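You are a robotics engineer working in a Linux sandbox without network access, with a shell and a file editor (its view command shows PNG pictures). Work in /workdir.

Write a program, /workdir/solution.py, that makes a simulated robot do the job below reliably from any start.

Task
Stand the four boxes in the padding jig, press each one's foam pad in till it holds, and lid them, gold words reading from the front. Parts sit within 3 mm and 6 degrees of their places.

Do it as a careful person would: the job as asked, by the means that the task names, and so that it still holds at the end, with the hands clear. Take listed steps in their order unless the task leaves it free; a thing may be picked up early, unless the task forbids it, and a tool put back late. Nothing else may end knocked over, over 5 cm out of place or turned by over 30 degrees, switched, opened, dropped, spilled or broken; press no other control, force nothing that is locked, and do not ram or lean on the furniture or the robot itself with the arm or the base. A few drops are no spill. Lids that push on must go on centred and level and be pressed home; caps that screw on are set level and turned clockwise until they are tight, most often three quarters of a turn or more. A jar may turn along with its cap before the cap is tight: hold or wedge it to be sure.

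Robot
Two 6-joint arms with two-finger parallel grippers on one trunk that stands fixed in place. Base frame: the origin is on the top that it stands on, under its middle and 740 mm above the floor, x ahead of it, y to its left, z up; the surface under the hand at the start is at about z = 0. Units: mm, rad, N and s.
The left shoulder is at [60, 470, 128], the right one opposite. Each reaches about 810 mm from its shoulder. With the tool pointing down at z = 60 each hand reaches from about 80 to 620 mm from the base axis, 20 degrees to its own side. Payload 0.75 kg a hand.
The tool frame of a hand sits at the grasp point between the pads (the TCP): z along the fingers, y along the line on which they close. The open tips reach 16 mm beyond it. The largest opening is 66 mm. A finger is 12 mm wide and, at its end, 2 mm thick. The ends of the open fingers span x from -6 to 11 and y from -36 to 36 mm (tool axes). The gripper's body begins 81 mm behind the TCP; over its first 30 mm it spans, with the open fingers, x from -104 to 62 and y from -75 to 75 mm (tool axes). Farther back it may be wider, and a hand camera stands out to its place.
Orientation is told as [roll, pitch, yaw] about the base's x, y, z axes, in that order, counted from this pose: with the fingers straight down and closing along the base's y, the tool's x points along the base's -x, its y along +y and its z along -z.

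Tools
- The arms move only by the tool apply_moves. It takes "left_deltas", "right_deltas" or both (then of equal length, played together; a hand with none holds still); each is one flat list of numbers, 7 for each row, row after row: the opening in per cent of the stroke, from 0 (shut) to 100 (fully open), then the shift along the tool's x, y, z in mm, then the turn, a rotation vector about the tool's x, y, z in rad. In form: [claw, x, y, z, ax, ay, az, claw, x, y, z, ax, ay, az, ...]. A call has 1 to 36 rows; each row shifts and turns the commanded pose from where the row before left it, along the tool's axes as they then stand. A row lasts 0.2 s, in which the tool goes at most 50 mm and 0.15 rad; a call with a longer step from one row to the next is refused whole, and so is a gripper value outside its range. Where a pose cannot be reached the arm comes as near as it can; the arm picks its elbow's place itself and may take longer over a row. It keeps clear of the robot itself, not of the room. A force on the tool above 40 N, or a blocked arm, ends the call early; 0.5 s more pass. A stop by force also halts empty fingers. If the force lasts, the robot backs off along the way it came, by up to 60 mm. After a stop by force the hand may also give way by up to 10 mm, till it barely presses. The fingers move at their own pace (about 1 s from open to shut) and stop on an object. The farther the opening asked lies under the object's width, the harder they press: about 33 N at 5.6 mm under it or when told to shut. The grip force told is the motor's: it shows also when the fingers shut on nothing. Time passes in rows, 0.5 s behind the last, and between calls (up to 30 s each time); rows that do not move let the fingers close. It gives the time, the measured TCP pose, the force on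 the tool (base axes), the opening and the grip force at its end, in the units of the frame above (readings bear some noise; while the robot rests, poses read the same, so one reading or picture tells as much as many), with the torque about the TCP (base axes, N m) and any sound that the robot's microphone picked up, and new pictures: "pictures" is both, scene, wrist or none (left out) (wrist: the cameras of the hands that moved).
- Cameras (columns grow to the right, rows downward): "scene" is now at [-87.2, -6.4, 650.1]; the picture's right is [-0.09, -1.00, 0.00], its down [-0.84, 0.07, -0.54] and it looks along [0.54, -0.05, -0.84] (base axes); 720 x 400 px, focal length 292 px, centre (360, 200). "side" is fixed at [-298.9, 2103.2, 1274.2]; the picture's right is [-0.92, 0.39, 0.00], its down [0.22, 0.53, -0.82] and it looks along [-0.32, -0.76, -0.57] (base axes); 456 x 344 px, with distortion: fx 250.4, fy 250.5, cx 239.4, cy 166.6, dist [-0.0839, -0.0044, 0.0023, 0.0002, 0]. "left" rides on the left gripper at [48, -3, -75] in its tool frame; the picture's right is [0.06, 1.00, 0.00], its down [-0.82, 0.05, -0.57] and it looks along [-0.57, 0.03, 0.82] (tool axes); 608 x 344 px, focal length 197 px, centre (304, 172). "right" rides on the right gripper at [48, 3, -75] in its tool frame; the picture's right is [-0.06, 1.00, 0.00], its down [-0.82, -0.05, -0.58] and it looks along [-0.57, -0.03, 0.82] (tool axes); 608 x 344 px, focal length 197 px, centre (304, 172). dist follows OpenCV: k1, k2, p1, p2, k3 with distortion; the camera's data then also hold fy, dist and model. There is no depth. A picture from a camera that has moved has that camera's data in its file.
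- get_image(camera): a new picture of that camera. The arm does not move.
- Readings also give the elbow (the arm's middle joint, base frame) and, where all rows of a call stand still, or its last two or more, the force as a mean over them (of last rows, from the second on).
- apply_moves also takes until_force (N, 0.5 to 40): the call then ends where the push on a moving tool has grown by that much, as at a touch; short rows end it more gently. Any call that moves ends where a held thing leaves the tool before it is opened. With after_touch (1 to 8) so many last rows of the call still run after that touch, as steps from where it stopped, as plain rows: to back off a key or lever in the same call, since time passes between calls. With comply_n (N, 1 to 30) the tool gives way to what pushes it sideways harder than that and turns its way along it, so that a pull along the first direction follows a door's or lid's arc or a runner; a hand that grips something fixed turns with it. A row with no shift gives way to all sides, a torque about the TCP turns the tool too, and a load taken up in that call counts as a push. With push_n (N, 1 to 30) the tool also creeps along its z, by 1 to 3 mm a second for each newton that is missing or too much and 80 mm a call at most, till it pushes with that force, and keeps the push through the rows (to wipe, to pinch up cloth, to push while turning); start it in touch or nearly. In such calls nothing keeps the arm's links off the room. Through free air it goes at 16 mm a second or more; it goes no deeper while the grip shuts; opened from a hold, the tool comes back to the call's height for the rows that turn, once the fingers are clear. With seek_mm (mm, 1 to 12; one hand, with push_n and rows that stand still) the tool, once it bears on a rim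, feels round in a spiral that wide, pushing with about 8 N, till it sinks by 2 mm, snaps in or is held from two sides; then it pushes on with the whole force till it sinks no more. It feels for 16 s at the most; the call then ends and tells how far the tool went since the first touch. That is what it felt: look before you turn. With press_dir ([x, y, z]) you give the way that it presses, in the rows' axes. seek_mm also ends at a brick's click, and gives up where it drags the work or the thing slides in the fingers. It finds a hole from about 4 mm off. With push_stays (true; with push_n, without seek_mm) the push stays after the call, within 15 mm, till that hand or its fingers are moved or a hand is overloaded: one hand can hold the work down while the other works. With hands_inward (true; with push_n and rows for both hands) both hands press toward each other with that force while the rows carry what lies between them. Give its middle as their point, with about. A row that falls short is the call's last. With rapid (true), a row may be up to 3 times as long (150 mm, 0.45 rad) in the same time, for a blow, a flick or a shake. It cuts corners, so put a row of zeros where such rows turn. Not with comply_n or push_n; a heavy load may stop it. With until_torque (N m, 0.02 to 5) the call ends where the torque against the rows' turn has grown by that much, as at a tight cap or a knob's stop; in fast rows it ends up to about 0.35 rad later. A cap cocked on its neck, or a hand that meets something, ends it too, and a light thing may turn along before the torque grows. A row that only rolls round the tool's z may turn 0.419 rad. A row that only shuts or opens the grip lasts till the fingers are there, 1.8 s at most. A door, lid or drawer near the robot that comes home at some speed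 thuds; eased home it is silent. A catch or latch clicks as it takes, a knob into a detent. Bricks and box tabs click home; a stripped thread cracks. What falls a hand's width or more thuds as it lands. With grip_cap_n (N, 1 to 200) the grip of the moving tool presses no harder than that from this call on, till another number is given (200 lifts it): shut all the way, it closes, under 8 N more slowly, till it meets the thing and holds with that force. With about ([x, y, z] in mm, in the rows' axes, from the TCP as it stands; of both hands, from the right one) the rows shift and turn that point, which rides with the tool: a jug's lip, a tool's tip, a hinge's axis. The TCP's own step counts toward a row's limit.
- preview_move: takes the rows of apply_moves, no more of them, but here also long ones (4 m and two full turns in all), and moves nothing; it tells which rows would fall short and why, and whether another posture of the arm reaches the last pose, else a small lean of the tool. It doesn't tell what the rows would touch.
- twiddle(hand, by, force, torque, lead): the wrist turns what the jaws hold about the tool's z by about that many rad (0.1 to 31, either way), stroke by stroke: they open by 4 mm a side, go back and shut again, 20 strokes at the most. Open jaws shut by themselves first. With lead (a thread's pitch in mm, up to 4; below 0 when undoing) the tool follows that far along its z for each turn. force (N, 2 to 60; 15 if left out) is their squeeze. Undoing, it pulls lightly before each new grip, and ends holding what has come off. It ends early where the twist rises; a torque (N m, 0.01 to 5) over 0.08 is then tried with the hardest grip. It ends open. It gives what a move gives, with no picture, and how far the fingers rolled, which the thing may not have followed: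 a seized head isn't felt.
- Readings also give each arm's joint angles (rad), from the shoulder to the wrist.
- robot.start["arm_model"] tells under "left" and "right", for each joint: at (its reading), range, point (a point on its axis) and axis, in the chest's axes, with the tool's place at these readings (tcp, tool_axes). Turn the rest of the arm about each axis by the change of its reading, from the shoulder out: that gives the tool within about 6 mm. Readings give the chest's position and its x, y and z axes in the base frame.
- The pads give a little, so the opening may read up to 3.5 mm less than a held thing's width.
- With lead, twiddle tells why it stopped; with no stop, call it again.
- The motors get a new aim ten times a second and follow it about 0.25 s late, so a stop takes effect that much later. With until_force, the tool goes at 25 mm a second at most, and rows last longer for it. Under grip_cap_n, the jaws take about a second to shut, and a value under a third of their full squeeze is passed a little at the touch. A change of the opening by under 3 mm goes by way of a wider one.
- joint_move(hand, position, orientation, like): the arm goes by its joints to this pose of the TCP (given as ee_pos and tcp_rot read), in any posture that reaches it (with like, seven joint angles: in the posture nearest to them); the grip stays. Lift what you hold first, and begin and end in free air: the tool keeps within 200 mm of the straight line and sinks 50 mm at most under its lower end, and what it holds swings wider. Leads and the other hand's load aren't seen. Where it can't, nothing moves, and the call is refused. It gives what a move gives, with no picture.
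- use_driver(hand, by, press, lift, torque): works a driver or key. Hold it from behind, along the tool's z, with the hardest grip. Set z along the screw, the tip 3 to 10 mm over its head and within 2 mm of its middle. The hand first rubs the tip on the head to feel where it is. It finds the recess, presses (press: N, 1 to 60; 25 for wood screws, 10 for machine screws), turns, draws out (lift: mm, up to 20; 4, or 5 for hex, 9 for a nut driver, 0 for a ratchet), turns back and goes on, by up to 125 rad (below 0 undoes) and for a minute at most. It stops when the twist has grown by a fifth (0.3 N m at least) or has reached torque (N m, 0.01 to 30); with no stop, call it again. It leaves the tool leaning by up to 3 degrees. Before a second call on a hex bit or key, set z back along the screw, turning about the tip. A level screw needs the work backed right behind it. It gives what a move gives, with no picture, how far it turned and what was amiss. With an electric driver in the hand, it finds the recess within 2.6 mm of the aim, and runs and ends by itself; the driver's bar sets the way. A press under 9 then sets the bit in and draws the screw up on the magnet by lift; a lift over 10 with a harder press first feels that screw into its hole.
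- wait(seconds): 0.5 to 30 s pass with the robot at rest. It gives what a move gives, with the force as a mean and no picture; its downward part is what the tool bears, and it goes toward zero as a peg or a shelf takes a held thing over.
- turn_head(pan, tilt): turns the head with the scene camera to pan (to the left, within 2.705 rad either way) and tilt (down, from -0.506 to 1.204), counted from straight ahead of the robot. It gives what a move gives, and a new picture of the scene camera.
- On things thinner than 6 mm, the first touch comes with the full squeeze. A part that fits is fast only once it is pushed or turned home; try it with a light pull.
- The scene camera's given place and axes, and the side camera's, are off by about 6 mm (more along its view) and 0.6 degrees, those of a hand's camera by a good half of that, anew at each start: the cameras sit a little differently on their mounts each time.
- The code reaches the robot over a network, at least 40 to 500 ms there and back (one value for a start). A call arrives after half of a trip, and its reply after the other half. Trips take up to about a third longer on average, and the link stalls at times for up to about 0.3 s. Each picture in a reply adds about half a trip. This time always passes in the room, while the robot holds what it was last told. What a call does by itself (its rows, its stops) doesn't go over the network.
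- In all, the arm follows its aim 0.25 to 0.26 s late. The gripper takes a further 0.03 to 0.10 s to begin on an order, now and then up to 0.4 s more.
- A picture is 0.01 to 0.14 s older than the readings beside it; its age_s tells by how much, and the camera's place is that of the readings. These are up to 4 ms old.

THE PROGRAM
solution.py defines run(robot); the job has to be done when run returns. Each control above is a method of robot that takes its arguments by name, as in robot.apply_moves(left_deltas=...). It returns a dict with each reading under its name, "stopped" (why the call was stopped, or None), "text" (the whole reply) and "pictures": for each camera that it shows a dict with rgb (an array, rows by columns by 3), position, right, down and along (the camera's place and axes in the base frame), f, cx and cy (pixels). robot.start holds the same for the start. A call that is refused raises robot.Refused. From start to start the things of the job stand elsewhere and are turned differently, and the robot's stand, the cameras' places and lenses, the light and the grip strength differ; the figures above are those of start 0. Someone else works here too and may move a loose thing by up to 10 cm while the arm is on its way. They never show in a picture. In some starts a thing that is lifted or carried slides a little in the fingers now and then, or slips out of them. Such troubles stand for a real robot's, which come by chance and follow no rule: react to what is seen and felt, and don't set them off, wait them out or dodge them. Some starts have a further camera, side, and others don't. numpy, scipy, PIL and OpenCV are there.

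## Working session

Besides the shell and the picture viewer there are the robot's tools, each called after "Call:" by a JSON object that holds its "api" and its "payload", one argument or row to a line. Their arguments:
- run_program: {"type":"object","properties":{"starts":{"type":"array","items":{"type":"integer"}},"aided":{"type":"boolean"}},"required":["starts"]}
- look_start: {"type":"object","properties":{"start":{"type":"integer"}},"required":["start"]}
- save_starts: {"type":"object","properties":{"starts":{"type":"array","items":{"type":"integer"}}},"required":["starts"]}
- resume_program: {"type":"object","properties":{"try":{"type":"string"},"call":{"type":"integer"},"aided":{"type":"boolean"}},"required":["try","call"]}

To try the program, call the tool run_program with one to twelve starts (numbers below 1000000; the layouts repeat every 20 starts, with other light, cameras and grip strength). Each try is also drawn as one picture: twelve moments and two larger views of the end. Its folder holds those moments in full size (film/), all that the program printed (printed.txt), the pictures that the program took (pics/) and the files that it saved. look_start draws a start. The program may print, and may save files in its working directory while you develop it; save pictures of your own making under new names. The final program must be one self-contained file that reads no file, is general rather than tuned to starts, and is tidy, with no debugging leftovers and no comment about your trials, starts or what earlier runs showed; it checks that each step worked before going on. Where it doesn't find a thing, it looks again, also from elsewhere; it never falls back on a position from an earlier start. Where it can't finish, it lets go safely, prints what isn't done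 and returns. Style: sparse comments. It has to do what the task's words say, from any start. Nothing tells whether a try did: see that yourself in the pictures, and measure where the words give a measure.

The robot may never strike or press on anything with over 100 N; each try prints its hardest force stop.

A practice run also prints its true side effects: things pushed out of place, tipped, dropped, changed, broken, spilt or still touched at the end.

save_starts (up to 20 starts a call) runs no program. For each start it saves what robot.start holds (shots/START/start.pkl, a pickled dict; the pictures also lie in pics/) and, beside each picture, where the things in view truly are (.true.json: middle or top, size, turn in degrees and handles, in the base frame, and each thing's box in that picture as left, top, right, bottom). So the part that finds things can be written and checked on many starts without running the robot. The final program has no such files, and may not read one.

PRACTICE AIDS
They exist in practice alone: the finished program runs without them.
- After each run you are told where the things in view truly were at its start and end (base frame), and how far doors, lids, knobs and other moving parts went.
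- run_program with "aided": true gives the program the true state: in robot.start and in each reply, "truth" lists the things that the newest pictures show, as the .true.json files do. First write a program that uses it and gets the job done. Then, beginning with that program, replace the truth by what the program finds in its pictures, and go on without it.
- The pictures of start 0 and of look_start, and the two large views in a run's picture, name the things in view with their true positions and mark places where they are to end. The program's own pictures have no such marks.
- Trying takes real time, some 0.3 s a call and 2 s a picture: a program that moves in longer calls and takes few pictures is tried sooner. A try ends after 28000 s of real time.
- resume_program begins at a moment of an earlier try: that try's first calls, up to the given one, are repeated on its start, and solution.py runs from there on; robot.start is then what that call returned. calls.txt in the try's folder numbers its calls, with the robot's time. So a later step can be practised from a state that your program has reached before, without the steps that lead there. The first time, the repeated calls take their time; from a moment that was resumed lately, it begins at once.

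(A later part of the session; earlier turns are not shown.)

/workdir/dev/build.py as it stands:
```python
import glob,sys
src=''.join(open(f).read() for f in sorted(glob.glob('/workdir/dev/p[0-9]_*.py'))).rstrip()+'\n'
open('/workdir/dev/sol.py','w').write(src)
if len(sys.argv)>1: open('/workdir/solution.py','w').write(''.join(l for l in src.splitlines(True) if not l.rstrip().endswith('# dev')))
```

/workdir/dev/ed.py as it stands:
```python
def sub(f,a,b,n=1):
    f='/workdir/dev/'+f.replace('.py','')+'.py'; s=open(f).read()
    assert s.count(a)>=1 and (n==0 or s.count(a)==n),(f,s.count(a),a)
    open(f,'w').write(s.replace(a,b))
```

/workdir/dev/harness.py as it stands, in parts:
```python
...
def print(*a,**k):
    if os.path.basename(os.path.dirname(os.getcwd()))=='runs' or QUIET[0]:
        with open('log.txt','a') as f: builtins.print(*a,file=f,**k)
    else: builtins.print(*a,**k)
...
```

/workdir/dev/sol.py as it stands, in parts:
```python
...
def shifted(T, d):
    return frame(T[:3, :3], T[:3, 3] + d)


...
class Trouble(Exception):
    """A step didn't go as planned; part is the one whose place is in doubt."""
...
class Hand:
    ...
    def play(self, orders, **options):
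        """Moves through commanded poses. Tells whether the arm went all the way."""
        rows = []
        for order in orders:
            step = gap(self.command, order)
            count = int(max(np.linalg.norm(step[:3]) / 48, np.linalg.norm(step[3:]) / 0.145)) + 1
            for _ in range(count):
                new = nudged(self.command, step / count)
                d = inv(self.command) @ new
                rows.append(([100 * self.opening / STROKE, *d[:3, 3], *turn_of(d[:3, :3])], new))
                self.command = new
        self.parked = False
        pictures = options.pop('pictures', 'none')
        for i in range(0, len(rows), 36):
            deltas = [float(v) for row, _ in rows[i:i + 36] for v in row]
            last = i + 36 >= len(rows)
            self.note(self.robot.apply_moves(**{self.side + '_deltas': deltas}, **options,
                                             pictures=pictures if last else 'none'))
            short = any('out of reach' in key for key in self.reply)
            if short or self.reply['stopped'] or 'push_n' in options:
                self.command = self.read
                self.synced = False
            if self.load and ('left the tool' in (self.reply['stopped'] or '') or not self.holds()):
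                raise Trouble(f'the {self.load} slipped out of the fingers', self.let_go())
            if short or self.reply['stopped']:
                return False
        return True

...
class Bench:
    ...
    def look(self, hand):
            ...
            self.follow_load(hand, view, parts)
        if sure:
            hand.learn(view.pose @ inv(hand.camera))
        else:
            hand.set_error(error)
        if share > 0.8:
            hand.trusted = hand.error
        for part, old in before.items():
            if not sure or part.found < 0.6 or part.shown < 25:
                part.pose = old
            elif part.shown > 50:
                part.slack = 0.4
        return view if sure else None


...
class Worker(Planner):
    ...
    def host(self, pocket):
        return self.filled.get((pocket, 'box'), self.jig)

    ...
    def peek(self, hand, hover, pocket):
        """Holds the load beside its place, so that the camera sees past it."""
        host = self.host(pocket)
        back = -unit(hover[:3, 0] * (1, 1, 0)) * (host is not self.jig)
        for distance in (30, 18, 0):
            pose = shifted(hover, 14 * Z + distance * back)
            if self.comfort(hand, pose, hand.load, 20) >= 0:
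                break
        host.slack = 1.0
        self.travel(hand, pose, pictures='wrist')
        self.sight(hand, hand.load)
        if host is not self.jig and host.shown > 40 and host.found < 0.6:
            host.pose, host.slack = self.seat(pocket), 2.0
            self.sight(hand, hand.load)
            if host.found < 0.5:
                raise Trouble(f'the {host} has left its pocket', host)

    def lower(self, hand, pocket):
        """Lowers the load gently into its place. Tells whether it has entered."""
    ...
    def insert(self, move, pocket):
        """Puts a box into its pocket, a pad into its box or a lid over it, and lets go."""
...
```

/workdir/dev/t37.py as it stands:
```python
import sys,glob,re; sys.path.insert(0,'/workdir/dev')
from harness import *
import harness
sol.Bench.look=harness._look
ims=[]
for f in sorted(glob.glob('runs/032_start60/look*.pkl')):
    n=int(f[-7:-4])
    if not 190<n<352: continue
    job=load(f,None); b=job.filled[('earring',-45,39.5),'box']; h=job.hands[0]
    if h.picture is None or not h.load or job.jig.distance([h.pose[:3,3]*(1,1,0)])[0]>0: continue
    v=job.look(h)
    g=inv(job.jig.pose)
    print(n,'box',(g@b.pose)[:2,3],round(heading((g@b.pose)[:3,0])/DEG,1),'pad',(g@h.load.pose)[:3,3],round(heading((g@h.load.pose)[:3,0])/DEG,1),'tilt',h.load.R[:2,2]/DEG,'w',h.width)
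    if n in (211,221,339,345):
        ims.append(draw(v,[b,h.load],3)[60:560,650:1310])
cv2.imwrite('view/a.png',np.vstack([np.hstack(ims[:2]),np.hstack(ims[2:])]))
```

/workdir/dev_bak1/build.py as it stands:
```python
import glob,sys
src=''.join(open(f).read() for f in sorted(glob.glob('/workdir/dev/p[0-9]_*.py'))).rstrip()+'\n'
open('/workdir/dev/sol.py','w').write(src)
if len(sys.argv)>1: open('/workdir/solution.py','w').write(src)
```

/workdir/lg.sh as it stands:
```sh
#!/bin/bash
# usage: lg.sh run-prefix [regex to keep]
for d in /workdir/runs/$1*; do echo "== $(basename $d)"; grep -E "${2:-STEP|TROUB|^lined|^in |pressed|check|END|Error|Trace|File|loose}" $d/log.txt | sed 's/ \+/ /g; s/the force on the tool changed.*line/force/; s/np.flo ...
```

```bash
cd /workdir && python3 - <<'E'
import sys,re; sys.path.insert(0,'dev')
from ed import sub
sub('p8_job','''        for distance in (30, 18, 0):
            pose = shifted(hover, 14 * Z + distance * back)''','''        for share in (1, 0.6, 0):
            pose = shifted(hover, 14 * Z + share * (54 - host.half[1]) * back)''')
sub('p6_bench','''part.found < 0.6 or part.shown < 25:
                part.pose = old''','''part.found < 0.6 or part.shown < (12 if part in self.placed else 25):
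                part.pose = old''')
sub('p5_hand',''' or 'push_n' in options:''',':')
E
python3 dev/build.py; python3 dev/t37.py | head -14; cat dev/p7_plan.py
```

```text
197 box [-44.5   39.53] -89.1 pad [-38.09   2.56  54.31] -89.0 tilt [-1.01  0.61] w 44.5
  second look 0.53 0.88
200 box [-44.    39.54] -89.1 pad [-43.71  45.75  35.73] -88.8 tilt [-0.45  0.04] w 44.5
202 box [-43.72  40.37] -88.6 pad [-44.14  39.26  40.06] -89.0 tilt [-0.25  0.15] w 44.5
206 box [-43.72  40.75] -89.1 pad [-43.15  39.69  42.51] -88.6 tilt [0.12 0.2 ] w 44.5
207 box [-42.56  40.15] -89.0 pad [-40.65  40.08  34.67] -89.1 tilt [0.23 0.38] w 44.5
208 box [-42.2   40.33] -88.8 pad [-38.59  41.64  36.68] -88.7 tilt [-0.42  0.89] w 44.6
211 box [-43.63  40.13] -88.7 pad [-41.27   9.92  52.17] -88.8 tilt [ 0.69 -0.34] w 44.5
216 box [-42.56  40.15] -89.0 pad [-43.14  40.97  40.28] -88.9 tilt [-0.19 -0.04] w 44.5
217 box [-42.56  40.15] -89.0 pad [-43.    40.19  35.35] -88.7 tilt [ 0.41 -0.08] w 44.5
218 box [-42.56  40.15] -89.0 pad [-42.99  39.72  35.36] -88.5 tilt [ 0.2  -0.29] w 44.5
221 box [-43.54  40.13] -88.7 pad [-43.49   9.49  55.2 ] -89.1 tilt [ 0.05 -0.16] w 44.5
226 box [-42.56  40.15] -89.0 pad [-42.8   41.22  41.77] -88.8 tilt [-0.24 -0.03] w 44.5
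227 box [-42.56  40.15] -89.0 pad [-42.32  41.48  36.25] -88.9 tilt [ 0.08 -0.16] w 44.5
# ---------------------------------------------------------------- planning

GRIP_DEPTH = {('ring', 'box'): 17, ('earring', 'box'): 13, ('ring', 'pad'): 7, ('earring', 'pad'): 6,
              ('ring', 'lid'): 13, ('earring', 'lid'): 10}
WIDEST_GRIP = 57
TILTS = (15, -15, 28, -28)
# Farther than this to either side of the jig, things of other jobs may lie.
WORK_AREA = 420


class Move:
    """A part's way from where it lies to a goal; grasp is the tool's pose in the part's frame."""

    def __init__(self, hand, part, grasp, opening, goal, score):
        self.hand, self.part, self.grasp, self.opening = hand, part, grasp, opening
        self.goal, self.score = goal, score


def closing_axes(part):
    return [(s * axis, width) for axis, width in zip(part.R.T, part.size) for s in (1, -1)
            if width < WIDEST_GRIP and abs(axis[2]) < 0.72 and abs(axis @ part.up) < 0.5]


def heading(axis):
    """The tool's yaw that closes the fingers along an axis."""
    return np.arctan2(axis[1], axis[0]) - np.pi / 2


def levelled(R):
    """The nearest way to lie flat, turned square to the bench."""
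    k = np.argmax(abs(R[2]))
    down, ahead = np.eye(3)[k] * np.sign(R[2, k]), np.eye(3)[k - 1]
    return np.array([ahead, np.cross(down, ahead), down])


def variants(part, pose):
    """The poses that are as good as the given one."""
    count = 1 if part.kind == 'lid' else 4 if part.key == ('ring', 'box') else 2
    return [pose @ frame(turn(Z * 2 * np.pi * i / count)) for i in range(count)]


class Planner(Bench):
    def grasps(self, part, tilts=(0,)):
        """For each side and tilt the freest grasp from above: its score, the grasp and the opening."""
        height = abs(part.up @ part.R) @ part.size
        deepest = GRIP_DEPTH[part.key] if part.upright else min(14, height - 6)
        depths = sorted({deepest, min(deepest, 8), 5 if part.astray else deepest}, reverse=True)
        found = []
        for (axis, width), tilt in product(closing_axes(part), tilts):
            ahead = np.cross(part.up, axis)
            R = np.c_[ahead, axis, -part.up] @ turn(-Y * tilt * DEG)
            reach = abs(ahead @ part.R) @ part.half - (7 if part.astray else 12)
            best = -np.inf, None, None
            for along, depth, (play, side) in product(
                    (0, 0.5, -0.5, 1, -1), depths, ((7, 0), (5, 2), (5, -2), (5, 3.3), (5, -3.3), (3, 0), (2, 0))):
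                opening = min(STROKE, width + 2 * play)
                tip = part.p + part.up * (height / 2 - depth) + ahead * (along * reach + 2 - 0.15 * tilt)
                T = frame(R, tip) @ frame(p=(-4, side, -TIP))
                cost = 1.5 * abs(along) + 0.1 * (deepest - depth) + 1.7 * np.arccos(min(1, -R[2, 2]))
                if 4 - cost > best[0]:
                    shut = self.clearance(carry(T, finger_points(width) - side * Y), [part]) if part.astray else 6
                    score = min(self.clearance(carry(T, finger_points(opening))), 2 * shut - 4, 4) - cost
                    best = max(best, (score, inv(part.pose) @ T, opening), key=lambda option: option[0])
            found.append(best)
        return found

    def comfort(self, hand, pose, part, lift=62):
        """Below 0 where the hand can't work at a pose; up to 2 where it has room to spare."""
        body = carry(pose, BODY)
        beyond = abs(body[:, 1] - self.jig.p[1]) > WORK_AREA
        room = min(self.clearance(body, [part]), (body[:, 2] - np.where(beyond, 55, 8)).min()) - 4
        if room < 0 or np.linalg.norm(pose[:2, 3] - 200 * pose[:2, 2] - hand.shoulder[:2]) > 590:
            return -1
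        ease = min(hand.ease(pose), hand.ease(shifted(pose, rising(pose) * lift)))
        return -1 if ease < 0 else min(ease / 0.25, 1) + min(room / 20, 1)

    def moves(self, part, goals, hands=None, grasps=None):
        """The ways to take a part from above and to put it at one of the goals, the best first."""
        if grasps is None:
            return self.moves(part, goals, hands, self.grasps(part)) or self.moves(
                part, goals, hands, self.grasps(part, TILTS))
        found = []
        for (score, grasp, opening), hand in product(grasps, hands or self.hands):
            start = 0 if part.held else self.comfort(hand, part.pose @ grasp, part)
            if start < 0 or score < -1.5:
                continue
            for goal in goals:
                end = goal @ inv(squared(inv(grasp)))
                there = self.comfort(hand, end, part, 95 - end[2, 3]) if end[2, 2] < -0.75 else -1
                if there >= 0:
                    outward = unit(goal[:2, 3] - self.jig.p[:2]) @ end[:2, 0]
                    found.append(Move(hand, part, grasp, opening, goal, score + start + there + 0.5 * outward))
        return sorted(found, key=lambda move: -move.score)

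    def spots(self, part, hands, near):
        """Free places on the bench that the hands reach, the best first."""
        grid = np.array([(x, y, 5.0) for x in range(110, 420, 10) for y in range(-330, 331, 10)])
        room = np.min([other.distance(grid) for other in self.things if other is not part], 0)
        merit = np.minimum(room, 85) - 0.04 * np.linalg.norm(grid - near, axis=1) - 0.25 * abs(grid[:, 0] - 230).clip(60)
        merit -= 1e3 * (abs(grid[:, 1] - self.jig.p[1]) > WORK_AREA - 70)
        for hand in hands:
            reach = np.linalg.norm(grid[:, :2] - hand.shoulder[:2], axis=1)
            merit -= 0.3 * abs(reach - 380).clip(110) + 1e3 * ((reach > 560) | (reach < 200))
        for _ in range(10):
            best = merit.argmax()
            if merit[best] > -500:
                yield grid[best]
            merit[np.linalg.norm(grid - grid[best], axis=1) < 35] = -np.inf

    def fits(self, part, pose, tool):
        """Whether a part and the open fingers round it have room at a pose."""
        points = np.vstack([carry(pose, part.edges[::4, :3]), carry(tool, finger_points(STROKE))])
        return self.clearance(points, [part]) > 7

    def in_reach(self, hand, part):
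        for tilts in [(0, *TILTS)] if part.astray else [(0,), TILTS]:
            grasps = [(score, grasp, opening) for score, grasp, opening in self.grasps(part, tilts)
                      if score > -1.5 and self.comfort(hand, part.pose @ grasp, part) >= 0]
            if grasps:
                return grasps
        return []

    def shunts(self, part, hands, near, away=False):
        """Moves of the first hand that put a part on a free place which all the hands reach."""
        grasps = [(0, inv(hands[0].grip), STROKE)] if part.held else self.in_reach(hands[0], part)
        level = levelled(part.R)
        for spot, yaw in product(self.spots(part, hands, near), (0, 2, 1, 3, 0.5, 2.5, 1.5, 3.5)) if grasps else ():
            pose = lying(part, turn(Z * yaw * np.pi / 2) @ level, spot)
            if not away or abs(spot[1]) > 160:
                moves = self.moves(part, [pose], hands[:1], grasps)
                yield from [move for move in moves if self.fits(part, pose, pose @ move.grasp)][:1]

    def relay(self, part, goals):
        """A move after which the part can go on, or else one that makes room for that."""
        start = part.pose
        far, near = sorted(self.hands, key=lambda hand: -np.linalg.norm(goals[0][:3, 3] - hand.shoulder))
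        for hands in ([near], [far, near]) if part.upright else ([near], [far]):
            for move in self.shunts(part, hands, part.p):
                part.pose = move.goal
                goes_on = self.moves(part, goals, [near]) if part.upright else self.turn_over(part)
                part.pose = start
                if goes_on or part.astray:
                    return move
        for other in sorted(self.loose, key=lambda other: np.linalg.norm(other.p - (150, 0, 0))):
            for hand in self.hands if other is not part and abs(other.p[1]) < 160 else ():
                for move in self.shunts(other, [hand], other.p, away=True):
                    return move
        raise Trouble(f'found no way to move the {part}', part)

    def turning_grasps(self, part):
        """Grasps for a quarter turn toward upright: grasp, opening, the turn's axis and how far to turn."""
        up = part.R[:, 2]
        if abs(up[2]) < 0.5 and abs(np.cross(up, Z) @ part.R) @ part.size > WIDEST_GRIP:
            for score, grasp, opening in self.grasps(part):
                if abs(grasp[2, 1]) > 0.9 and score > 0:
                    balance = np.arctan2(part.size[2], abs(part.R[2]) @ part.size)
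                    yield grasp, opening, unit(np.cross(up, Z)), balance + 20 * DEG
            return
        for (first, last), (axis, width), rise, back in product(
                ((-30, 60), (-30, 52), (-30, 45), (45, -30)), closing_axes(part), (0, 0.55), (10, 15)):
            about = -axis * np.sign(last - first)
            if abs(up[2]) > 0.5 or np.cross(about, up)[2] > 0.8:
                R, rising = downward(heading(axis), first * DEG), np.cross(Z, about)
                length, height = (abs(d @ part.R) @ part.half for d in (rising, Z))
                T = frame(R, part.p + rising * rise * length - back * R[:, 2] - 3 * R[:, 0])
                opening = min(STROKE, width + 16)
                fingers = carry(T, finger_points(opening))
                balance = np.arctan2(length, height * (1 - 0.3 * part.mouth * up[2]))
                if (abs(last - first) * DEG > balance + 0.1 and fingers[:, 2].min() > 3
                        and self.clearance(fingers) > 3):
                    yield inv(part.pose) @ T, opening, about, abs(last - first) * DEG

    def turn_over(self, part):
        """A move that sets a part down past its balance, and the pose that it then settles in."""
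        best = None
        for grasp, opening, about, angle in self.turning_grasps(part):
            for hand in self.hands:
                start = self.comfort(hand, part.pose @ grasp, part)
                for spot, yaw in product(list(self.spots(part, [hand], part.p))[:4], range(8)) if start >= 0 else ():
                    swing = turn(Z * yaw * np.pi / 4)
                    goal = lying(part, swing @ turn(about * angle) @ part.R, spot)
                    rest = swing @ turn(about * np.pi / 2) @ part.R
                    corners = CORNERS * part.half
                    edge = corners[np.argsort(carry(goal, corners)[:, 2])[:2]].mean(0)
                    rest = lying(part, rest, carry(goal, edge) - rest @ edge)
                    tool = goal @ grasp
                    if carry(tool, finger_points(STROKE))[:, 2].min() > 3 and self.fits(part, rest, tool):
                        there = self.comfort(hand, tool, part)
                        score = start + there - 0.1 * min(yaw, 8 - yaw)
                        if there >= 0 and (best is None or score > best[0].score):
                            best = Move(hand, part, grasp, opening, goal, score), rest
                        if best and best[0].score > 3.2:
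                            return best
        return best
```

```bash
cd /workdir && python3 - <<'E'
import sys,re; sys.path.insert(0,'dev')
from ed import sub
sub('p8_job','''                raise Trouble(f'the {host} has left its pocket', host)
''','''                raise Trouble(f'the {host} has left its pocket', host)
        host.slack = 0.3
''')
sub('p8_job','''if host is not self.jig and host.shown > 40 and''','''if host is not self.jig and host.shown > 30 and''')
E
python3 dev/build.py; cp dev/full.py solution.py; cat solution.py
```

```text
import sys; sys.path.insert(0,'/workdir/dev')
from harness import whole as run
```

Call:
{"api": "run_program", "payload": {
  "starts": [67,68,69,70,71,72,73,74,75,76,77,78],
  "aided": true
}}

```text
start 67: the program ran to its end; ended at 895 s after 332 calls; force stops 0; side effects: none; picture: runs/033_start67/film.png
truly, at the start (base frame, mm): ring box middle [272.0, 104.0, 17.0], turned -89.0 degrees; ring box lid middle [162.0, -228.0, 10.0], turned -129.0 degrees; ring box middle [188.0, 282.0, 17.0], turned -77.0 degrees; ring box lid middle [321.0, -328.0, 10.0], turned 32.0 degrees; earring box middle [384.0, 61.0, 14.0], turned -92.0 degrees; earring box lid middle [438.0, -301.0, 8.0], turned -93.0 degrees; earring box middle [427.0, 306.0, 25.0], turned 88.0 degrees; earring box lid middle [428.0, -422.0, 8.0], turned 65.0 degrees; ring pad middle [154.0, 134.0, 9.0], turned -112.0 degrees; ring pad middle [262.0, -235.0, 9.0], turned -86.0 degrees; earring pad middle [347.0, 215.0, 8.0], turned -100.0 degrees; earring pad middle [364.0, -226.0, 8.0], turned -84.0 degrees; leaflet middle [563.0, 10.0, 133.0], turned -84.0 degrees; clamp frame middle [334.0, 438.0, 16.0], turned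 0.0 degrees; frame rest middle [334.0, 438.0, 6.0], turned -90.0 degrees
truly, at the end (base frame, mm): ring box middle [268.0, -105.0, 26.0], turned 90.0 degrees; ring box lid middle [268.0, -15.0, 35.0], turned -90.0 degrees; ring box middle [268.0, -15.0, 26.0], turned 0.0 degrees; ring box lid middle [268.0, -105.0, 35.0], turned -90.0 degrees; earring box middle [361.0, -105.0, 23.0], turned -90.0 degrees; earring box lid middle [361.0, -14.0, 31.0], turned -90.0 degrees; earring box middle [362.0, -14.0, 23.0], turned -90.0 degrees; earring box lid middle [360.0, -105.0, 31.0], turned -90.0 degrees; ring pad middle [268.0, -15.0, 20.0], turned 90.0 degrees; ring pad middle [268.0, -105.0, 20.0], turned 90.0 degrees; earring pad middle [362.0, -14.0, 19.0], turned 90.0 degrees; earring pad middle [361.0, -105.0, 19.0], turned -90.0 degrees; spacer middle [249.0, 530.0, 11.0], turned -86.0 degrees; clamp frame middle [334.0, 438.0, 16.0], turned 0.0 degrees; frame rest middle [334.0, 438.0, 6.0], turned -90.0 degrees; thumb nut middle [319.0, 525.0, 7.0], turned 90.0 degrees

start 68: the program ran to its end; ended at 927 s after 316 calls; force stops 0; side effects: none; picture: runs/033_start68/film.png
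truly, at the start (base frame, mm): 
truly, at the end (base frame, mm): ring box middle [268.0, -5.0, 26.0], turned 90.0 degrees; ring box lid middle [269.0, 84.0, 35.0], turned -90.0 degrees; ring box middle [269.0, 84.0, 26.0], turned 90.0 degrees; ring box lid middle [268.0, -5.0, 35.0], turned -90.0 degrees; earring box middle [361.0, -6.0, 23.0], turned 90.0 degrees; earring box lid middle [361.0, 85.0, 31.0], turned -90.0 degrees; earring box middle [361.0, 85.0, 23.0], turned 90.0 degrees; earring box lid middle [361.0, -6.0, 31.0], turned -90.0 degrees; ring pad middle [268.0, -5.0, 20.0], turned -90.0 degrees; earring pad middle [361.0, -6.0, 19.0], turned -90.0 degrees; clamp frame middle [334.0, 538.0, 16.0], turned 0.0 degrees; frame rest middle [334.0, 538.0, 6.0], turned -90.0 degrees; long divider middle [249.0, -633.0, 19.0], turned 0.0 degrees; short divider middle [249.0, -665.0, 19.0], turned 0.0 degrees; spacer middle [249.0, 630.0, 11.0], turned -86.0 degrees; divider holder middle [249.0, -665.0, 8.0], turned -90.0 degrees

start 69: the program ran to its end; ended at 915 s after 336 calls; force stops 0; side effects: none; picture: runs/033_start69/film.png
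truly, at the start (base frame, mm): ring box middle [292.0, 200.0, 17.0], turned -117.0 degrees; ring box lid middle [142.0, -137.0, 10.0], turned -90.0 degrees; ring box middle [261.0, 383.0, 17.0], turned -140.0 degrees; ring box lid middle [195.0, -306.0, 10.0], turned 21.0 degrees; earring box middle [405.0, 208.0, 14.0], turned -95.0 degrees; earring box lid middle [444.0, -202.0, 8.0], turned -97.0 degrees; earring box middle [385.0, 405.0, 25.0], turned 101.0 degrees; earring box lid middle [358.0, -292.0, 8.0], turned 84.0 degrees; ring pad middle [140.0, 217.0, 9.0], turned -57.0 degrees; ring pad middle [311.0, -182.0, 9.0], turned -50.0 degrees; earring pad middle [344.0, 290.0, 8.0], turned -79.0 degrees; earring pad middle [344.0, -91.0, 8.0], turned -88.0 degrees; leaflet middle [578.0, 120.0, 133.0], turned -86.0 degrees
truly, at the end (base frame, mm): ring box middle [268.0, -5.0, 26.0], turned -90.0 degrees; ring box lid middle [269.0, 85.0, 35.0], turned -90.0 degrees; ring box middle [269.0, 86.0, 26.0], turned 90.0 degrees; ring box lid middle [268.0, -4.0, 35.0], turned -90.0 degrees; earring box middle [360.0, -5.0, 23.0], turned 90.0 degrees; earring box lid middle [360.0, 85.0, 31.0], turned -90.0 degrees; earring box middle [360.0, 85.0, 23.0], turned -90.0 degrees; earring box lid middle [361.0, -4.0, 31.0], turned -90.0 degrees; ring pad middle [268.0, -5.0, 20.0], turned -90.0 degrees; earring pad middle [360.0, -5.0, 19.0], turned -90.0 degrees; clamp frame middle [334.0, 538.0, 16.0], turned 0.0 degrees; frame rest middle [334.0, 538.0, 6.0], turned -90.0 degrees; long divider middle [249.0, -633.0, 19.0], turned 0.0 degrees; spacer middle [249.0, 630.0, 11.0], turned -86.0 degrees; short divider middle [249.0, -665.0, 19.0], turned 0.0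 degrees; thumb nut middle [319.0, 625.0, 7.0], turned 90.0 degrees

start 70: the program ran to its end; ended at 1100 s after 395 calls; force stops 0; side effects: none; picture: runs/033_start70/film.png
truly, at the start (base frame, mm): ring box middle [160.0, 104.0, 17.0], turned 66.0 degrees; ring box lid middle [185.0, -203.0, 10.0], turned -62.0 degrees; ring box middle [323.0, 414.0, 17.0], turned -112.0 degrees; ring box lid middle [222.0, -289.0, 10.0], turned -7.0 degrees; earring box middle [410.0, 201.0, 14.0], turned -128.0 degrees; earring box lid middle [363.0, -206.0, 8.0], turned -98.0 degrees; earring box middle [450.0, 366.0, 25.0], turned 94.0 degrees; earring box lid middle [438.0, -333.0, 8.0], turned -117.0 degrees; ring pad middle [243.0, 280.0, 9.0], turned -111.0 degrees; ring pad middle [252.0, -83.0, 9.0], turned -98.0 degrees; earring pad middle [290.0, 197.0, 8.0], turned -74.0 degrees; earring pad middle [389.0, -104.0, 8.0], turned -100.0 degrees; leaflet middle [592.0, 33.0, 133.0], turned -96.0 degrees; clamp frame middle [334.0, 538.0, 16.0], turned 0.0 degrees; frame rest middle [334.0, 538.0, 6.0], turned -90.0 degrees
truly, at the end (base frame, mm): ring box middle [268.0, -5.0, 26.0], turned 90.0 degrees; ring box lid middle [268.0, 86.0, 35.0], turned -90.0 degrees; ring box middle [268.0, 85.0, 26.0], turned -180.0 degrees; ring box lid middle [268.0, -4.0, 35.0], turned -90.0 degrees; earring box middle [361.0, -6.0, 23.0], turned 90.0 degrees; earring box lid middle [360.0, 85.0, 31.0], turned -90.0 degrees; earring box middle [360.0, 86.0, 23.0], turned -90.0 degrees; earring box lid middle [360.0, -5.0, 31.0], turned -90.0 degrees; clamp frame middle [334.0, 538.0, 16.0], turned 0.0 degrees; frame rest middle [334.0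, 538.0, 6.0], turned -90.0 degrees; long divider middle [249.0, -633.0, 19.0], turned 0.0 degrees; spacer middle [249.0, 630.0, 11.0], turned -86.0 degrees; thumb nut middle [319.0, 625.0, 7.0], turned 90.0 degrees; short divider middle [249.0, -665.0, 19.0], turned 0.0 degrees; divider holder middle [249.0, -665.0, 8.0], turned -90.0 degrees; short divider middle [249.0, -697.0, 19.0], turned 0.0 degrees

start 71: the program ran to its end; ended at 974 s after 335 calls; force stops 0; side effects: none; picture: runs/033_start71/film.png
truly, at the start (base frame, mm): 
truly, at the end (base frame, mm): ring box middle [218.0, -5.0, 26.0], turned -90.0 degrees; ring box lid middle [218.0, 85.0, 35.0], turned -90.0 degrees; ring box middle [218.0, 85.0, 26.0], turned 0.0 degrees; ring box lid middle [218.0, -5.0, 35.0], turned -90.0 degrees; earring box middle [310.0, -6.0, 23.0], turned 90.0 degrees; earring box lid middle [310.0, 86.0, 31.0], turned -90.0 degrees; earring box middle [310.0, 86.0, 23.0], turned -90.0 degrees; earring box lid middle [310.0, -6.0, 31.0], turned -90.0 degrees; ring pad middle [218.0, 85.0, 20.0], turned -90.0 degrees; ring pad middle [218.0, -5.0, 20.0], turned 90.0 degrees; earring pad middle [310.0, 86.0, 19.0], turned -90.0 degrees; earring pad middle [310.0, -6.0, 19.0], turned -90.0 degrees; clamp frame middle [284.0, 538.0, 16.0], turned 0.0 degrees; frame rest middle [284.0, 538.0, 6.0], turned -90.0 degrees; spacer middle [199.0, 630.0, 11.0], turned -86.0 degrees; thumb nut middle [269.0, 625.0, 7.0], turned 90.0 degrees

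start 72: the program ran to its end; ended at 920 s after 343 calls; force stops 0; side effects: none; picture: runs/033_start72/film.png
truly, at the start (base frame, mm): ring box middle [140.0, 75.0, 17.0], turned -154.0 degrees; ring box lid middle [142.0, -226.0, 10.0], turned -127.0 degrees; ring box middle [182.0, 267.0, 17.0], turned -103.0 degrees; ring box lid middle [324.0, -338.0, 10.0], turned -6.0 degrees; earring box middle [398.0, 126.0, 14.0], turned -92.0 degrees; earring box lid middle [397.0, -256.0, 8.0], turned -84.0 degrees; earring box middle [488.0, 306.0, 25.0], turned 67.0 degrees; earring box lid middle [465.0, -352.0, 8.0], turned 104.0 degrees; ring pad middle [327.0, 240.0, 9.0], turned -127.0 degrees; ring pad middle [186.0, -62.0, 9.0], turned -118.0 degrees; earring pad middle [275.0, 160.0, 8.0], turned -96.0 degrees; earring pad middle [337.0, -174.0, 8.0], turned -84.0 degrees; leaflet middle [601.0, -47.0, 133.0], turned -92.0 degrees; clamp frame middle [334.0, 488.0, 16.0], turned 0.0 degrees; frame rest middle [334.0, 488.0, 6.0], turned -90.0 degrees
truly, at the end (base frame, mm): ring box middle [268.0, -55.0, 26.0], turned -90.0 degrees; ring box lid middle [268.0, 36.0, 35.0], turned -90.0 degrees; ring box middle [269.0, 35.0, 26.0], turned 90.0 degrees; ring box lid middle [268.0, -55.0, 35.0], turned -90.0 degrees; earring box middle [361.0, -56.0, 23.0], turned -90.0 degrees; earring box lid middle [360.0, 35.0, 31.0], turned -90.0 degrees; earring box middle [361.0, 35.0, 23.0], turned -90.0 degrees; earring box lid middle [360.0, -56.0, 31.0], turned -90.0 degrees; ring pad middle [269.0, 35.0, 20.0], turned -89.0 degrees; ring pad middle [268.0, -55.0, 20.0], turned -90.0 degrees; earring pad middle [361.0, 35.0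, 19.0], turned -90.0 degrees; earring pad middle [361.0, -56.0, 19.0], turned -91.0 degrees; clamp frame middle [334.0, 488.0, 16.0], turned 0.0 degrees; frame rest middle [334.0, 488.0, 6.0], turned -90.0 degrees; spacer middle [249.0, 580.0, 11.0], turned -86.0 degrees; thumb nut middle [319.0, 575.0, 7.0], turned 90.0 degrees

start 73: the program ran to its end; ended at 999 s after 408 calls; force stops 0; side effects: none; picture: runs/033_start73/film.png
truly, at the start (base frame, mm): ring box middle [224.0, 203.0, 17.0], turned -120.0 degrees; ring box lid middle [230.0, -196.0, 10.0], turned -109.0 degrees; ring box middle [241.0, 397.0, 17.0], turned -76.0 degrees; ring box lid middle [155.0, -292.0, 10.0], turned 4.0 degrees; earring box middle [376.0, 198.0, 14.0], turned -140.0 degrees; earring box lid middle [452.0, -213.0, 8.0], turned -82.0 degrees; earring box middle [493.0, 348.0, 25.0], turned 107.0 degrees; earring box lid middle [408.0, -305.0, 8.0], turned -78.0 degrees; ring pad middle [140.0, 224.0, 9.0], turned -98.0 degrees; ring pad middle [191.0, -19.0, 9.0], turned -97.0 degrees; earring pad middle [363.0, 295.0, 8.0], turned -76.0 degrees; earring pad middle [383.0, -113.0, 8.0], turned -63.0 degrees; leaflet middle [552.0, 76.0, 133.0], turned -91.0 degrees; clamp frame middle [334.0, 538.0, 16.0], turned 0.0 degrees; frame rest middle [334.0, 538.0, 6.0], turned -90.0 degrees
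truly, at the end (base frame, mm): ring box middle [269.0, -6.0, 26.0], turned -90.0 degrees; ring box lid middle [268.0, 84.0, 35.0], turned -90.0 degrees; ring box middle [268.0, 84.0, 26.0], turned 0.0 degrees; ring box lid middle [269.0, -6.0, 35.0], turned -90.0 degrees; earring box middle [360.0, -6.0, 23.0], turned 90.0 degrees; earring box lid middle [360.0, 86.0, 31.0], turned -90.0 degrees; earring box middle [360.0, 86.0, 23.0], turned 90.0 degrees; earring box lid middle [360.0, -6.0, 31.0], turned -90.0 degrees; earring pad middle [360.0, -6.0, 19.0], turned 90.0 degrees; clamp frame middle [334.0, 538.0, 16.0], turned 0.0 degrees; frame rest middle [334.0, 538.0, 6.0], turned -90.0 degrees; spacer middle [249.0, 630.0, 11.0], turned -86.0 degrees; thumb nut middle [319.0, 625.0, 7.0], turned 90.0 degrees; long divider middle [249.0, -633.0, 19.0], turned 0.0 degrees; short divider middle [249.0, -665.0, 19.0], turned 0.0 degrees; thumb nut middle [389.0, 625.0, 7.0], turned 90.0 degrees

start 74: the program ran to its end; ended at 799 s after 316 calls; force stops 0; side effects: none; picture: runs/033_start74/film.png
truly, at the start (base frame, mm): ring box middle [170.0, 21.0, 17.0], turned -28.0 degrees; ring box lid middle [158.0, -314.0, 10.0], turned -60.0 degrees; ring box middle [215.0, 294.0, 17.0], turned -110.0 degrees; ring box lid middle [298.0, -325.0, 10.0], turned -20.0 degrees; earring box middle [387.0, 115.0, 14.0], turned -79.0 degrees; earring box lid middle [449.0, -297.0, 8.0], turned -80.0 degrees; earring box middle [394.0, 322.0, 25.0], turned -96.0 degrees; earring box lid middle [390.0, -437.0, 8.0], turned 172.0 degrees; ring pad middle [272.0, 107.0, 9.0], turned -92.0 degrees; ring pad middle [178.0, -218.0, 9.0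], turned -61.0 degrees; earring pad middle [416.0, 226.0, 8.0], turned -98.0 degrees; earring pad middle [470.0, -202.0, 8.0], turned -88.0 degrees; leaflet middle [587.0, 67.0, 133.0], turned -92.0 degrees; clamp frame middle [334.0, 438.0, 16.0], turned 0.0 degrees; frame rest middle [334.0, 438.0, 6.0], turned -90.0 degrees
truly, at the end (base frame, mm): ring box middle [268.0, -104.0, 26.0], turned 0.0 degrees; ring box lid middle [268.0, -15.0, 35.0], turned -90.0 degrees; ring box middle [268.0, -15.0, 26.0], turned 90.0 degrees; ring box lid middle [268.0, -104.0, 35.0], turned -90.0 degrees; earring box middle [360.0, -106.0, 23.0], turned -90.0 degrees; earring box lid middle [361.0, -15.0, 31.0], turned -90.0 degrees; earring box middle [362.0, -15.0, 23.0], turned -90.0 degrees; earring box lid middle [360.0, -106.0, 31.0], turned -90.0 degrees; ring pad middle [268.0, -15.0, 20.0], turned -90.0 degrees; earring pad middle [362.0, -15.0, 19.0], turned 90.0 degrees; earring pad middle [360.0, -106.0, 19.0], turned -90.0 degrees; spacer middle [249.0, 530.0, 11.0], turned -86.0 degrees; clamp frame middle [334.0, 438.0, 16.0], turned 0.0 degrees; frame rest middle [334.0, 438.0, 6.0], turned -90.0 degrees; thumb nut middle [319.0, 525.0, 7.0], turned 90.0 degrees; thumb nut middle [389.0, 525.0, 7.0], turned 90.0 degrees

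start 75: the program ran to its end; ended at 917 s after 325 calls; force stops 0; side effects: none; picture: runs/033_start75/film.png
truly, at the start (base frame, mm): ring box middle [168.0, 98.0, 17.0], turned -49.0 degrees; ring box lid middle [184.0, -218.0, 10.0], turned -82.0 degrees; ring box middle [176.0, 295.0, 17.0], turned -86.0 degrees; ring box lid middle [222.0, -433.0, 10.0], turned 31.0 degrees; earring box middle [353.0, 99.0, 14.0], turned -156.0 degrees; earring box lid middle [387.0, -307.0, 8.0], turned -79.0 degrees; earring box middle [406.0, 306.0, 25.0], turned 79.0 degrees; earring box lid middle [360.0, -413.0, 8.0], turned 98.0 degrees; ring pad middle [230.0, 208.0, 9.0], turned 113.0 degrees; ring pad middle [336.0, -210.0, 9.0], turned -88.0 degrees; earring pad middle [337.0, 217.0, 8.0], turned -81.0 degrees; earring pad middle [416.0, -219.0, 8.0], turned -86.0 degrees; leaflet middle [612.0, -38.0, 133.0], turned -96.0 degrees; clamp frame middle [334.0, 438.0, 16.0], turned 0.0 degrees; frame rest middle [334.0, 438.0, 6.0], turned -90.0 degrees
truly, at the end (base frame, mm): ring box middle [268.0, -105.0, 26.0], turned 90.0 degrees; ring box lid middle [268.0, -15.0, 35.0], turned -90.0 degrees; ring box middle [268.0, -15.0, 26.0], turned 0.0 degrees; ring box lid middle [268.0, -105.0, 35.0], turned -90.0 degrees; earring box middle [360.0, -105.0, 23.0], turned 90.0 degrees; earring box lid middle [360.0, -16.0, 31.0], turned -90.0 degrees; earring box middle [360.0, -16.0, 23.0], turned 90.0 degrees; earring box lid middle [360.0, -105.0, 31.0], turned -90.0 degrees; ring pad middle [268.0, -15.0, 20.0], turned 90.0 degrees; ring pad middle [268.0, -105.0, 20.0], turned -90.0 degrees; earring pad middle [360.0, -16.0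, 19.0], turned -90.0 degrees; earring pad middle [360.0, -105.0, 19.0], turned -90.0 degrees; spacer middle [249.0, 530.0, 11.0], turned -86.0 degrees; clamp frame middle [334.0, 438.0, 16.0], turned 0.0 degrees; frame rest middle [334.0, 438.0, 6.0], turned -90.0 degrees; thumb nut middle [319.0, 525.0, 7.0], turned 90.0 degrees

start 76: the program ran to its end; ended at 1244 s after 447 calls; force stops 0; side effects: none; picture: runs/033_start76/film.png
truly, at the start (base frame, mm): 
truly, at the end (base frame, mm): ring box middle [269.0, -104.0, 26.0], turned -90.0 degrees; ring box lid middle [268.0, -15.0, 35.0], turned -90.0 degrees; ring box middle [269.0, -15.0, 26.0], turned 90.0 degrees; ring box lid middle [269.0, -104.0, 35.0], turned -90.0 degrees; earring box middle [360.0, -105.0, 23.0], turned -90.0 degrees; earring box lid middle [361.0, -15.0, 31.0], turned -90.0 degrees; earring box middle [361.0, -15.0, 23.0], turned -90.0 degrees; earring box lid middle [360.0, -105.0, 31.0], turned -90.0 degrees; ring pad middle [269.0, -15.0, 20.0], turned -90.0 degrees; earring pad middle [361.0, -15.0, 19.0], turned -90.0 degrees; earring pad middle [360.0, -105.0, 19.0], turned -90.0 degrees; spacer middle [249.0, 530.0, 11.0], turned -86.0 degrees; clamp frame middle [334.0, 438.0, 16.0], turned 0.0 degrees; thumb nut middle [319.0, 525.0, 7.0], turned 90.0 degrees; frame rest middle [334.0, 438.0, 6.0], turned -90.0 degrees; thumb nut middle [389.0, 525.0, 7.0], turned 90.0 degrees

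start 77: the program ran to its end; ended at 765 s after 303 calls; force stops 0; side effects: none; picture: runs/033_start77/film.png
truly, at the start (base frame, mm): ring box middle [120.0, -16.0, 17.0], turned -93.0 degrees; ring box lid middle [214.0, -292.0, 10.0], turned -72.0 degrees; ring box middle [347.0, 270.0, 17.0], turned -103.0 degrees; ring box lid middle [131.0, -315.0, 10.0], turned 2.0 degrees; earring box middle [362.0, 91.0, 14.0], turned -87.0 degrees; earring box lid middle [373.0, -302.0, 8.0], turned -98.0 degrees; earring box middle [441.0, 301.0, 25.0], turned 106.0 degrees; earring box lid middle [421.0, -412.0, 8.0], turned -122.0 degrees; ring pad middle [238.0, 171.0, 9.0], turned -130.0 degrees; ring pad middle [206.0, -171.0, 9.0], turned -53.0 degrees; earring pad middle [374.0, 178.0, 8.0], turned -77.0 degrees; earring pad middle [354.0, -197.0, 8.0], turned -91.0 degrees; leaflet middle [547.0, -24.0, 133.0], turned -94.0 degrees; clamp frame middle [334.0, 438.0, 16.0], turned 0.0 degrees; frame rest middle [334.0, 438.0, 6.0], turned -90.0 degrees
truly, at the end (base frame, mm): ring box middle [268.0, -105.0, 26.0], turned -90.0 degrees; ring box lid middle [268.0, -16.0, 35.0], turned -90.0 degrees; ring box middle [268.0, -16.0, 26.0], turned -90.0 degrees; ring box lid middle [268.0, -105.0, 35.0], turned -90.0 degrees; earring box middle [360.0, -106.0, 23.0], turned -90.0 degrees; earring box lid middle [360.0, -16.0, 31.0], turned -90.0 degrees; earring box middle [361.0, -16.0, 23.0], turned -90.0 degrees; earring box lid middle [360.0, -106.0, 31.0], turned -90.0 degrees; ring pad middle [268.0, -16.0, 20.0], turned -90.0 degrees; earring pad middle [361.0, -16.0, 19.0], turned -90.0 degrees; earring pad middle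 [360.0, -106.0, 19.0], turned -90.0 degrees; spacer middle [249.0, 530.0, 11.0], turned -86.0 degrees; clamp frame middle [334.0, 438.0, 16.0], turned 0.0 degrees; frame rest middle [334.0, 438.0, 6.0], turned -90.0 degrees; thumb nut middle [319.0, 525.0, 7.0], turned 90.0 degrees; thumb nut middle [389.0, 525.0, 7.0], turned 90.0 degrees

start 78: the program ran to its end; ended at 864 s after 313 calls; force stops 0; side effects: none; picture: runs/033_start78/film.png
truly, at the start (base frame, mm): ring box middle [208.0, 213.0, 17.0], turned -103.0 degrees; ring box lid middle [194.0, -217.0, 10.0], turned -92.0 degrees; ring box middle [120.0, 321.0, 17.0], turned -120.0 degrees; ring box lid middle [131.0, -326.0, 10.0], turned -26.0 degrees; earring box middle [397.0, 182.0, 14.0], turned -62.0 degrees; earring box lid middle [345.0, -208.0, 8.0], turned -79.0 degrees; earring box middle [334.0, 389.0, 25.0], turned 77.0 degrees; earring box lid middle [377.0, -324.0, 8.0], turned 74.0 degrees; ring pad middle [102.0, 167.0, 9.0], turned -126.0 degrees; ring pad middle [232.0, -111.0, 9.0], turned -72.0 degrees; earring pad middle [326.0, 303.0, 8.0], turned -56.0 degrees; earring pad middle [330.0, -107.0, 8.0], turned 105.0 degrees; leaflet middle [565.0, -48.0, 133.0], turned -92.0 degrees; clamp frame middle [284.0, 538.0, 16.0], turned 0.0 degrees; frame rest middle [284.0, 538.0, 6.0], turned -90.0 degrees
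truly, at the end (base frame, mm): ring box middle [218.0, -5.0, 26.0], turned -90.0 degrees; ring box lid middle [218.0, 85.0, 35.0], turned -90.0 degrees; ring box middle [218.0, 85.0, 26.0], turned 90.0 degrees; ring box lid middle [219.0, -5.0, 35.0], turned -90.0 degrees; earring box middle [311.0, -5.0, 23.0], turned 89.0 degrees; earring box lid middle [310.0, 86.0, 31.0], turned -90.0 degrees; earring box middle [310.0, 86.0, 23.0], turned -90.0 degrees; earring box lid middle [311.0, -5.0, 31.0], turned -91.0 degrees; earring pad middle [311.0, -5.0, 19.0], turned -90.0 degrees; clamp frame middle [284.0, 538.0, 16.0], turned 0.0 degrees; frame rest middle [284.0, 538.0, 6.0], turned -90.0 degrees; long divider middle [199.0, -633.0, 19.0], turned 0.0 degrees; short divider middle [199.0, -665.0, 19.0], turned 0.0 degrees; thumb nut middle [269.0, 625.0, 7.0], turned 90.0 degrees; spacer middle [199.0, 630.0, 11.0], turned -86.0 degrees; divider holder middle [199.0, -665.0, 8.0], turned -90.0 degrees
```

```bash
cd /workdir; ./lg.sh 033 "Trouble|END|Error|Traceback|^stray" 150; cat > dev/stats.py <<'E'
import glob,re,collections,sys
import numpy as np
c=collections.Counter(); pr=collections.defaultdict(list); ch=[]
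for f in glob.glob(f'runs/{sys.argv[1]}*/log.txt'):
    for l in open(f):
        m=re.match(r"STEP \(\('(\w+)'.*'(\w+)'\)",l)
        if m: key=m.groups(); n=0
        if l.startswith('lined'): n+=1
        if l.startswith('The ') and 'in its place' in l: c[key,min(n,3)]+=1
        m=re.match(r'pressed \w+ (\w+) (\S+) ?(.*)',l)
        if m: pr[m[1]].append((float(m[2]),'snap' in m[3]))
        m=re.match(r'check \w+ (box|lid) (\S+)',l)
        if m: ch.append(float(m[2]))
print({f'{k[0][0][0]}{k[0][1]}:{k[1]}':c[k] for k in sorted(c)})
for k,v in pr.items(): print(k,len(v),np.sort([a for a,b in v])[-5:].round(1),'no snap',sum(not b for a,b in v))
print('check',np.sort(ch)[:6].round(2))
E
python3 dev/stats.py 033
```

```text
== 033_start67
Trouble: the ring box is not where it was.
END 12 call 332
== 033_start68
Trouble: the earring box is not where it was.
END 12 call 316
== 033_start69
Trouble: the ring pad slipped out of the fingers.
END 12 call 336
== 033_start70
Trouble: the ring box slipped out of the fingers.
Trouble: the ring box is not where it was.
stray ring box [236.83 169.45 25.95] [-0.22 0.18 -0.96] 3303.73 0.99
Trouble: the earring pad slipped out of the fingers.
stray earring pad [357.24 -3.43 36.63] [0.03 0.11 0.99] 3080.95 0.98
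Trouble: the earring lid is not where it was.
END 12 call 395
== 033_start71
Trouble: the earring lid is not where it was.
END 12 call 335
== 033_start72
END 12 call 343
== 033_start73
Trouble: the earring box is not where it was.
END 12 call 408
== 033_start74
END 12 call 316
== 033_start75
END 12 call 325
== 033_start76
Trouble: the earring box is not where it was.
Trouble: the ring box has left its pocket.
Trouble: the ring box has left its pocket.
stray ring box [ 269.67 -106.78 28.12] [-0.17 0.05 0.98] 2858.86 0.94
Trouble: the ring lid slipped out of the fingers.
END 12 call 447
== 033_start77
END 12 call 303
== 033_start78
END 12 call 313
{'ebox:1': 23, 'ebox:3': 1, 'elid:1': 23, 'elid:2': 1, 'epad:0': 1, 'epad:1': 23, 'rbox:1': 24, 'rbox:2': 1, 'rlid:1': 24, 'rpad:1': 24}
pad 52 [3.7 3.7 4.1 4.1 4.4] no snap 0
lid 49 [2.9 3.1 3.1 3.3 4.3] no snap 49
check [0.78 0.84 0.85 0.87 0.87 0.9 ]
```

```bash
cd /workdir && grep -n -E "STEP|Trouble|^in |^lined|check|TRUTH|stray|pressed" runs/033_start76/log.txt | sed 's/ \+/ /g; s/np.float64//g' | sed -E 's/([0-9]\.[0-9][0-9])[0-9]+/\1/g' | cut -c1-170 | head -60
```

```text
11:STEP (('ring', 45, -52.3), 'box') call 14
20:lined ring box [-0.07 0.61 1.82 -0. 0. 0. ]
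23:in ring box [0.45 0.54 0.1 ] depth 6.57
28:check ring box 0.78 97.27 [-0.93 1.01 0. 0. 0. -0.01]
30:TRUTH [] mine [ 277.5 -105.31 26. ]
32:STEP (('ring', -45, -52.3), 'box') call 28
63:lined ring box [-0.31 0.39 0.77 0. 0. -0. ]
66:in ring box [-0.66 -0.63 0.45] depth 7.35
71:check ring box 0.95 98.73 [-0.75 -0.77 0. 0. 0. -0.01]
73:TRUTH [([268.0, -104.0, 29.0], 0.0, 8), ([268.0, -15.0, 26.0], 90.0, 0)] mine [277.74 -17.09 26. ]
75:STEP (('earring', 45, 39.5), 'box') call 65
94:lined earring box [ 0.4 0.38 -0.18 -0. 0. -0. ]
97:in earring box [-0.24 0.35 0.22] depth 7.71
102:check earring box 0.93 120.10 [ 0.28 -0.3 0. 0. 0. 0. ]
104:TRUTH [([361.0, -105.0, 23.0], -90.0, 0), ([385.0, 308.0, 25.0], 114.0, 90)] mine [ 370.51 -106.68 23. ]
106:STEP (('earring', -45, 39.5), 'box') call 91
118:Trouble: the earring box is not where it was.
123:STEP (('earring', -45, 39.5), 'box') call 110
132:lined earring box [-0.46 -0.01 1.64 -0. -0. -0. ]
135:in earring box [ 0.04 -0.29 -0.05] depth 7.74
140:check earring box 0.87 120.20 [ 0.43 -0.24 0. 0. 0. 0.01]
142:TRUTH [([361.0, -105.0, 23.0], -90.0, 0), ([360.0, -15.0, 23.0], -90.0, 0)] mine [370.72 -16.61 23. ]
144:STEP (('ring', 45, -52.3), 'pad') call 126
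155:lined ring pad [ 0.42 -0.85 0.58 -0. 0. 0. ]
158:in ring pad [-0.36 -1.76 32.78] depth -1.06
162:lined ring pad [ 0.53 -0.18 0.54 -0. -0. 0. ]
165:in ring pad [-0.51 -0.24 32.61] depth -0.85
169:lined ring pad [-0.03 -0.46 0.41 0. -0. 0. ]
172:in ring pad [ 0.05 -0.8 33.17] depth -1.26
176:lined ring pad [-0.13 -0.19 0.84 -0. 0. 0. ]
179:in ring pad [-2.57 0.75 32.7 ] depth -0.74
183:Trouble: the ring box has left its pocket.
196:STEP (('ring', 45, -52.3), 'pad') call 174
207:Trouble: the ring box has left its pocket.
224: stray#204 took 2.6 TRUTH [([260.0, -106.0, 30.0], 3.0, 10)]
225:stray ring box [ 269.67 -106.78 28.12] [-0.17 0.05 0.98] 2858.86 0.94
228:STEP (('ring', 45, -52.3), 'box') call 204
248:lined ring box [-1.06 -0.3 -0.17 0. 0.01 -0. ]
251:in ring box [-0.66 0.19 -0.06] depth 7.79
256:check ring box 0.96 97.52 [-1.08 -0.1 0. 0. 0. 0. ]
258:TRUTH [([268.0, -105.0, 26.0], -90.0, 0), ([268.0, -15.0, 26.0], 90.0, 0)] mine [ 277.35 -106.42 26. ]
260:STEP (('ring', 45, -52.3), 'pad') call 228
273:lined ring pad [-0.59 -0.25 -0. -0. 0. -0. ]
276:in ring pad [-0.61 0.2 23.94] depth 7.87
282:pressed ring pad 2.36 snap
285:check ring pad 1.0 20.03 [-0.07 -0.36 0. 0. 0. -0. ]
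287:TRUTH [([263.0, 188.0, 9.0], -77.0, 0), ([269.0, -105.0, 20.0], 90.0, 0)] mine [ 278.16 -106.33 20. ]
289:STEP (('ring', -45, -52.3), 'pad') call 254
303:lined ring pad [ 2.13 -0.37 0.1 0. 0.01 -0. ]
306:in ring pad [ 0.51 -0.34 24.87] depth 6.58
312:pressed ring pad 2.06 snap
315:check ring pad 1.00 39.33 [-0.43 -0.27 0. 0. 0. -0.01]
317:TRUTH [([268.0, -15.0, 20.0], -90.0, 0), ([269.0, -105.0, 20.0], 90.0, 0)] mine [277.76 -16.72 20. ]
319:STEP (('earring', 45, 39.5), 'pad') call 286
329:lined earring pad [-0.87 0.11 -0.2 0.01 0. -0. ]
332:in earring pad [-1.41 -0.06 19.46] depth 6.13
338:pressed earring pad 1.92 snap
341:check earring pad 1.00 19.27 [-0.38 0.31 0. 0. 0. -0. ]
343:TRUTH [([358.0, 219.0, 8.0], 97.0, 0), ([360.0, -105.0, 19.0], -90.0, 0)] mine [ 369.7 -106.79 19. ]
345:STEP (('earring', -45, 39.5), 'pad') call 306
```

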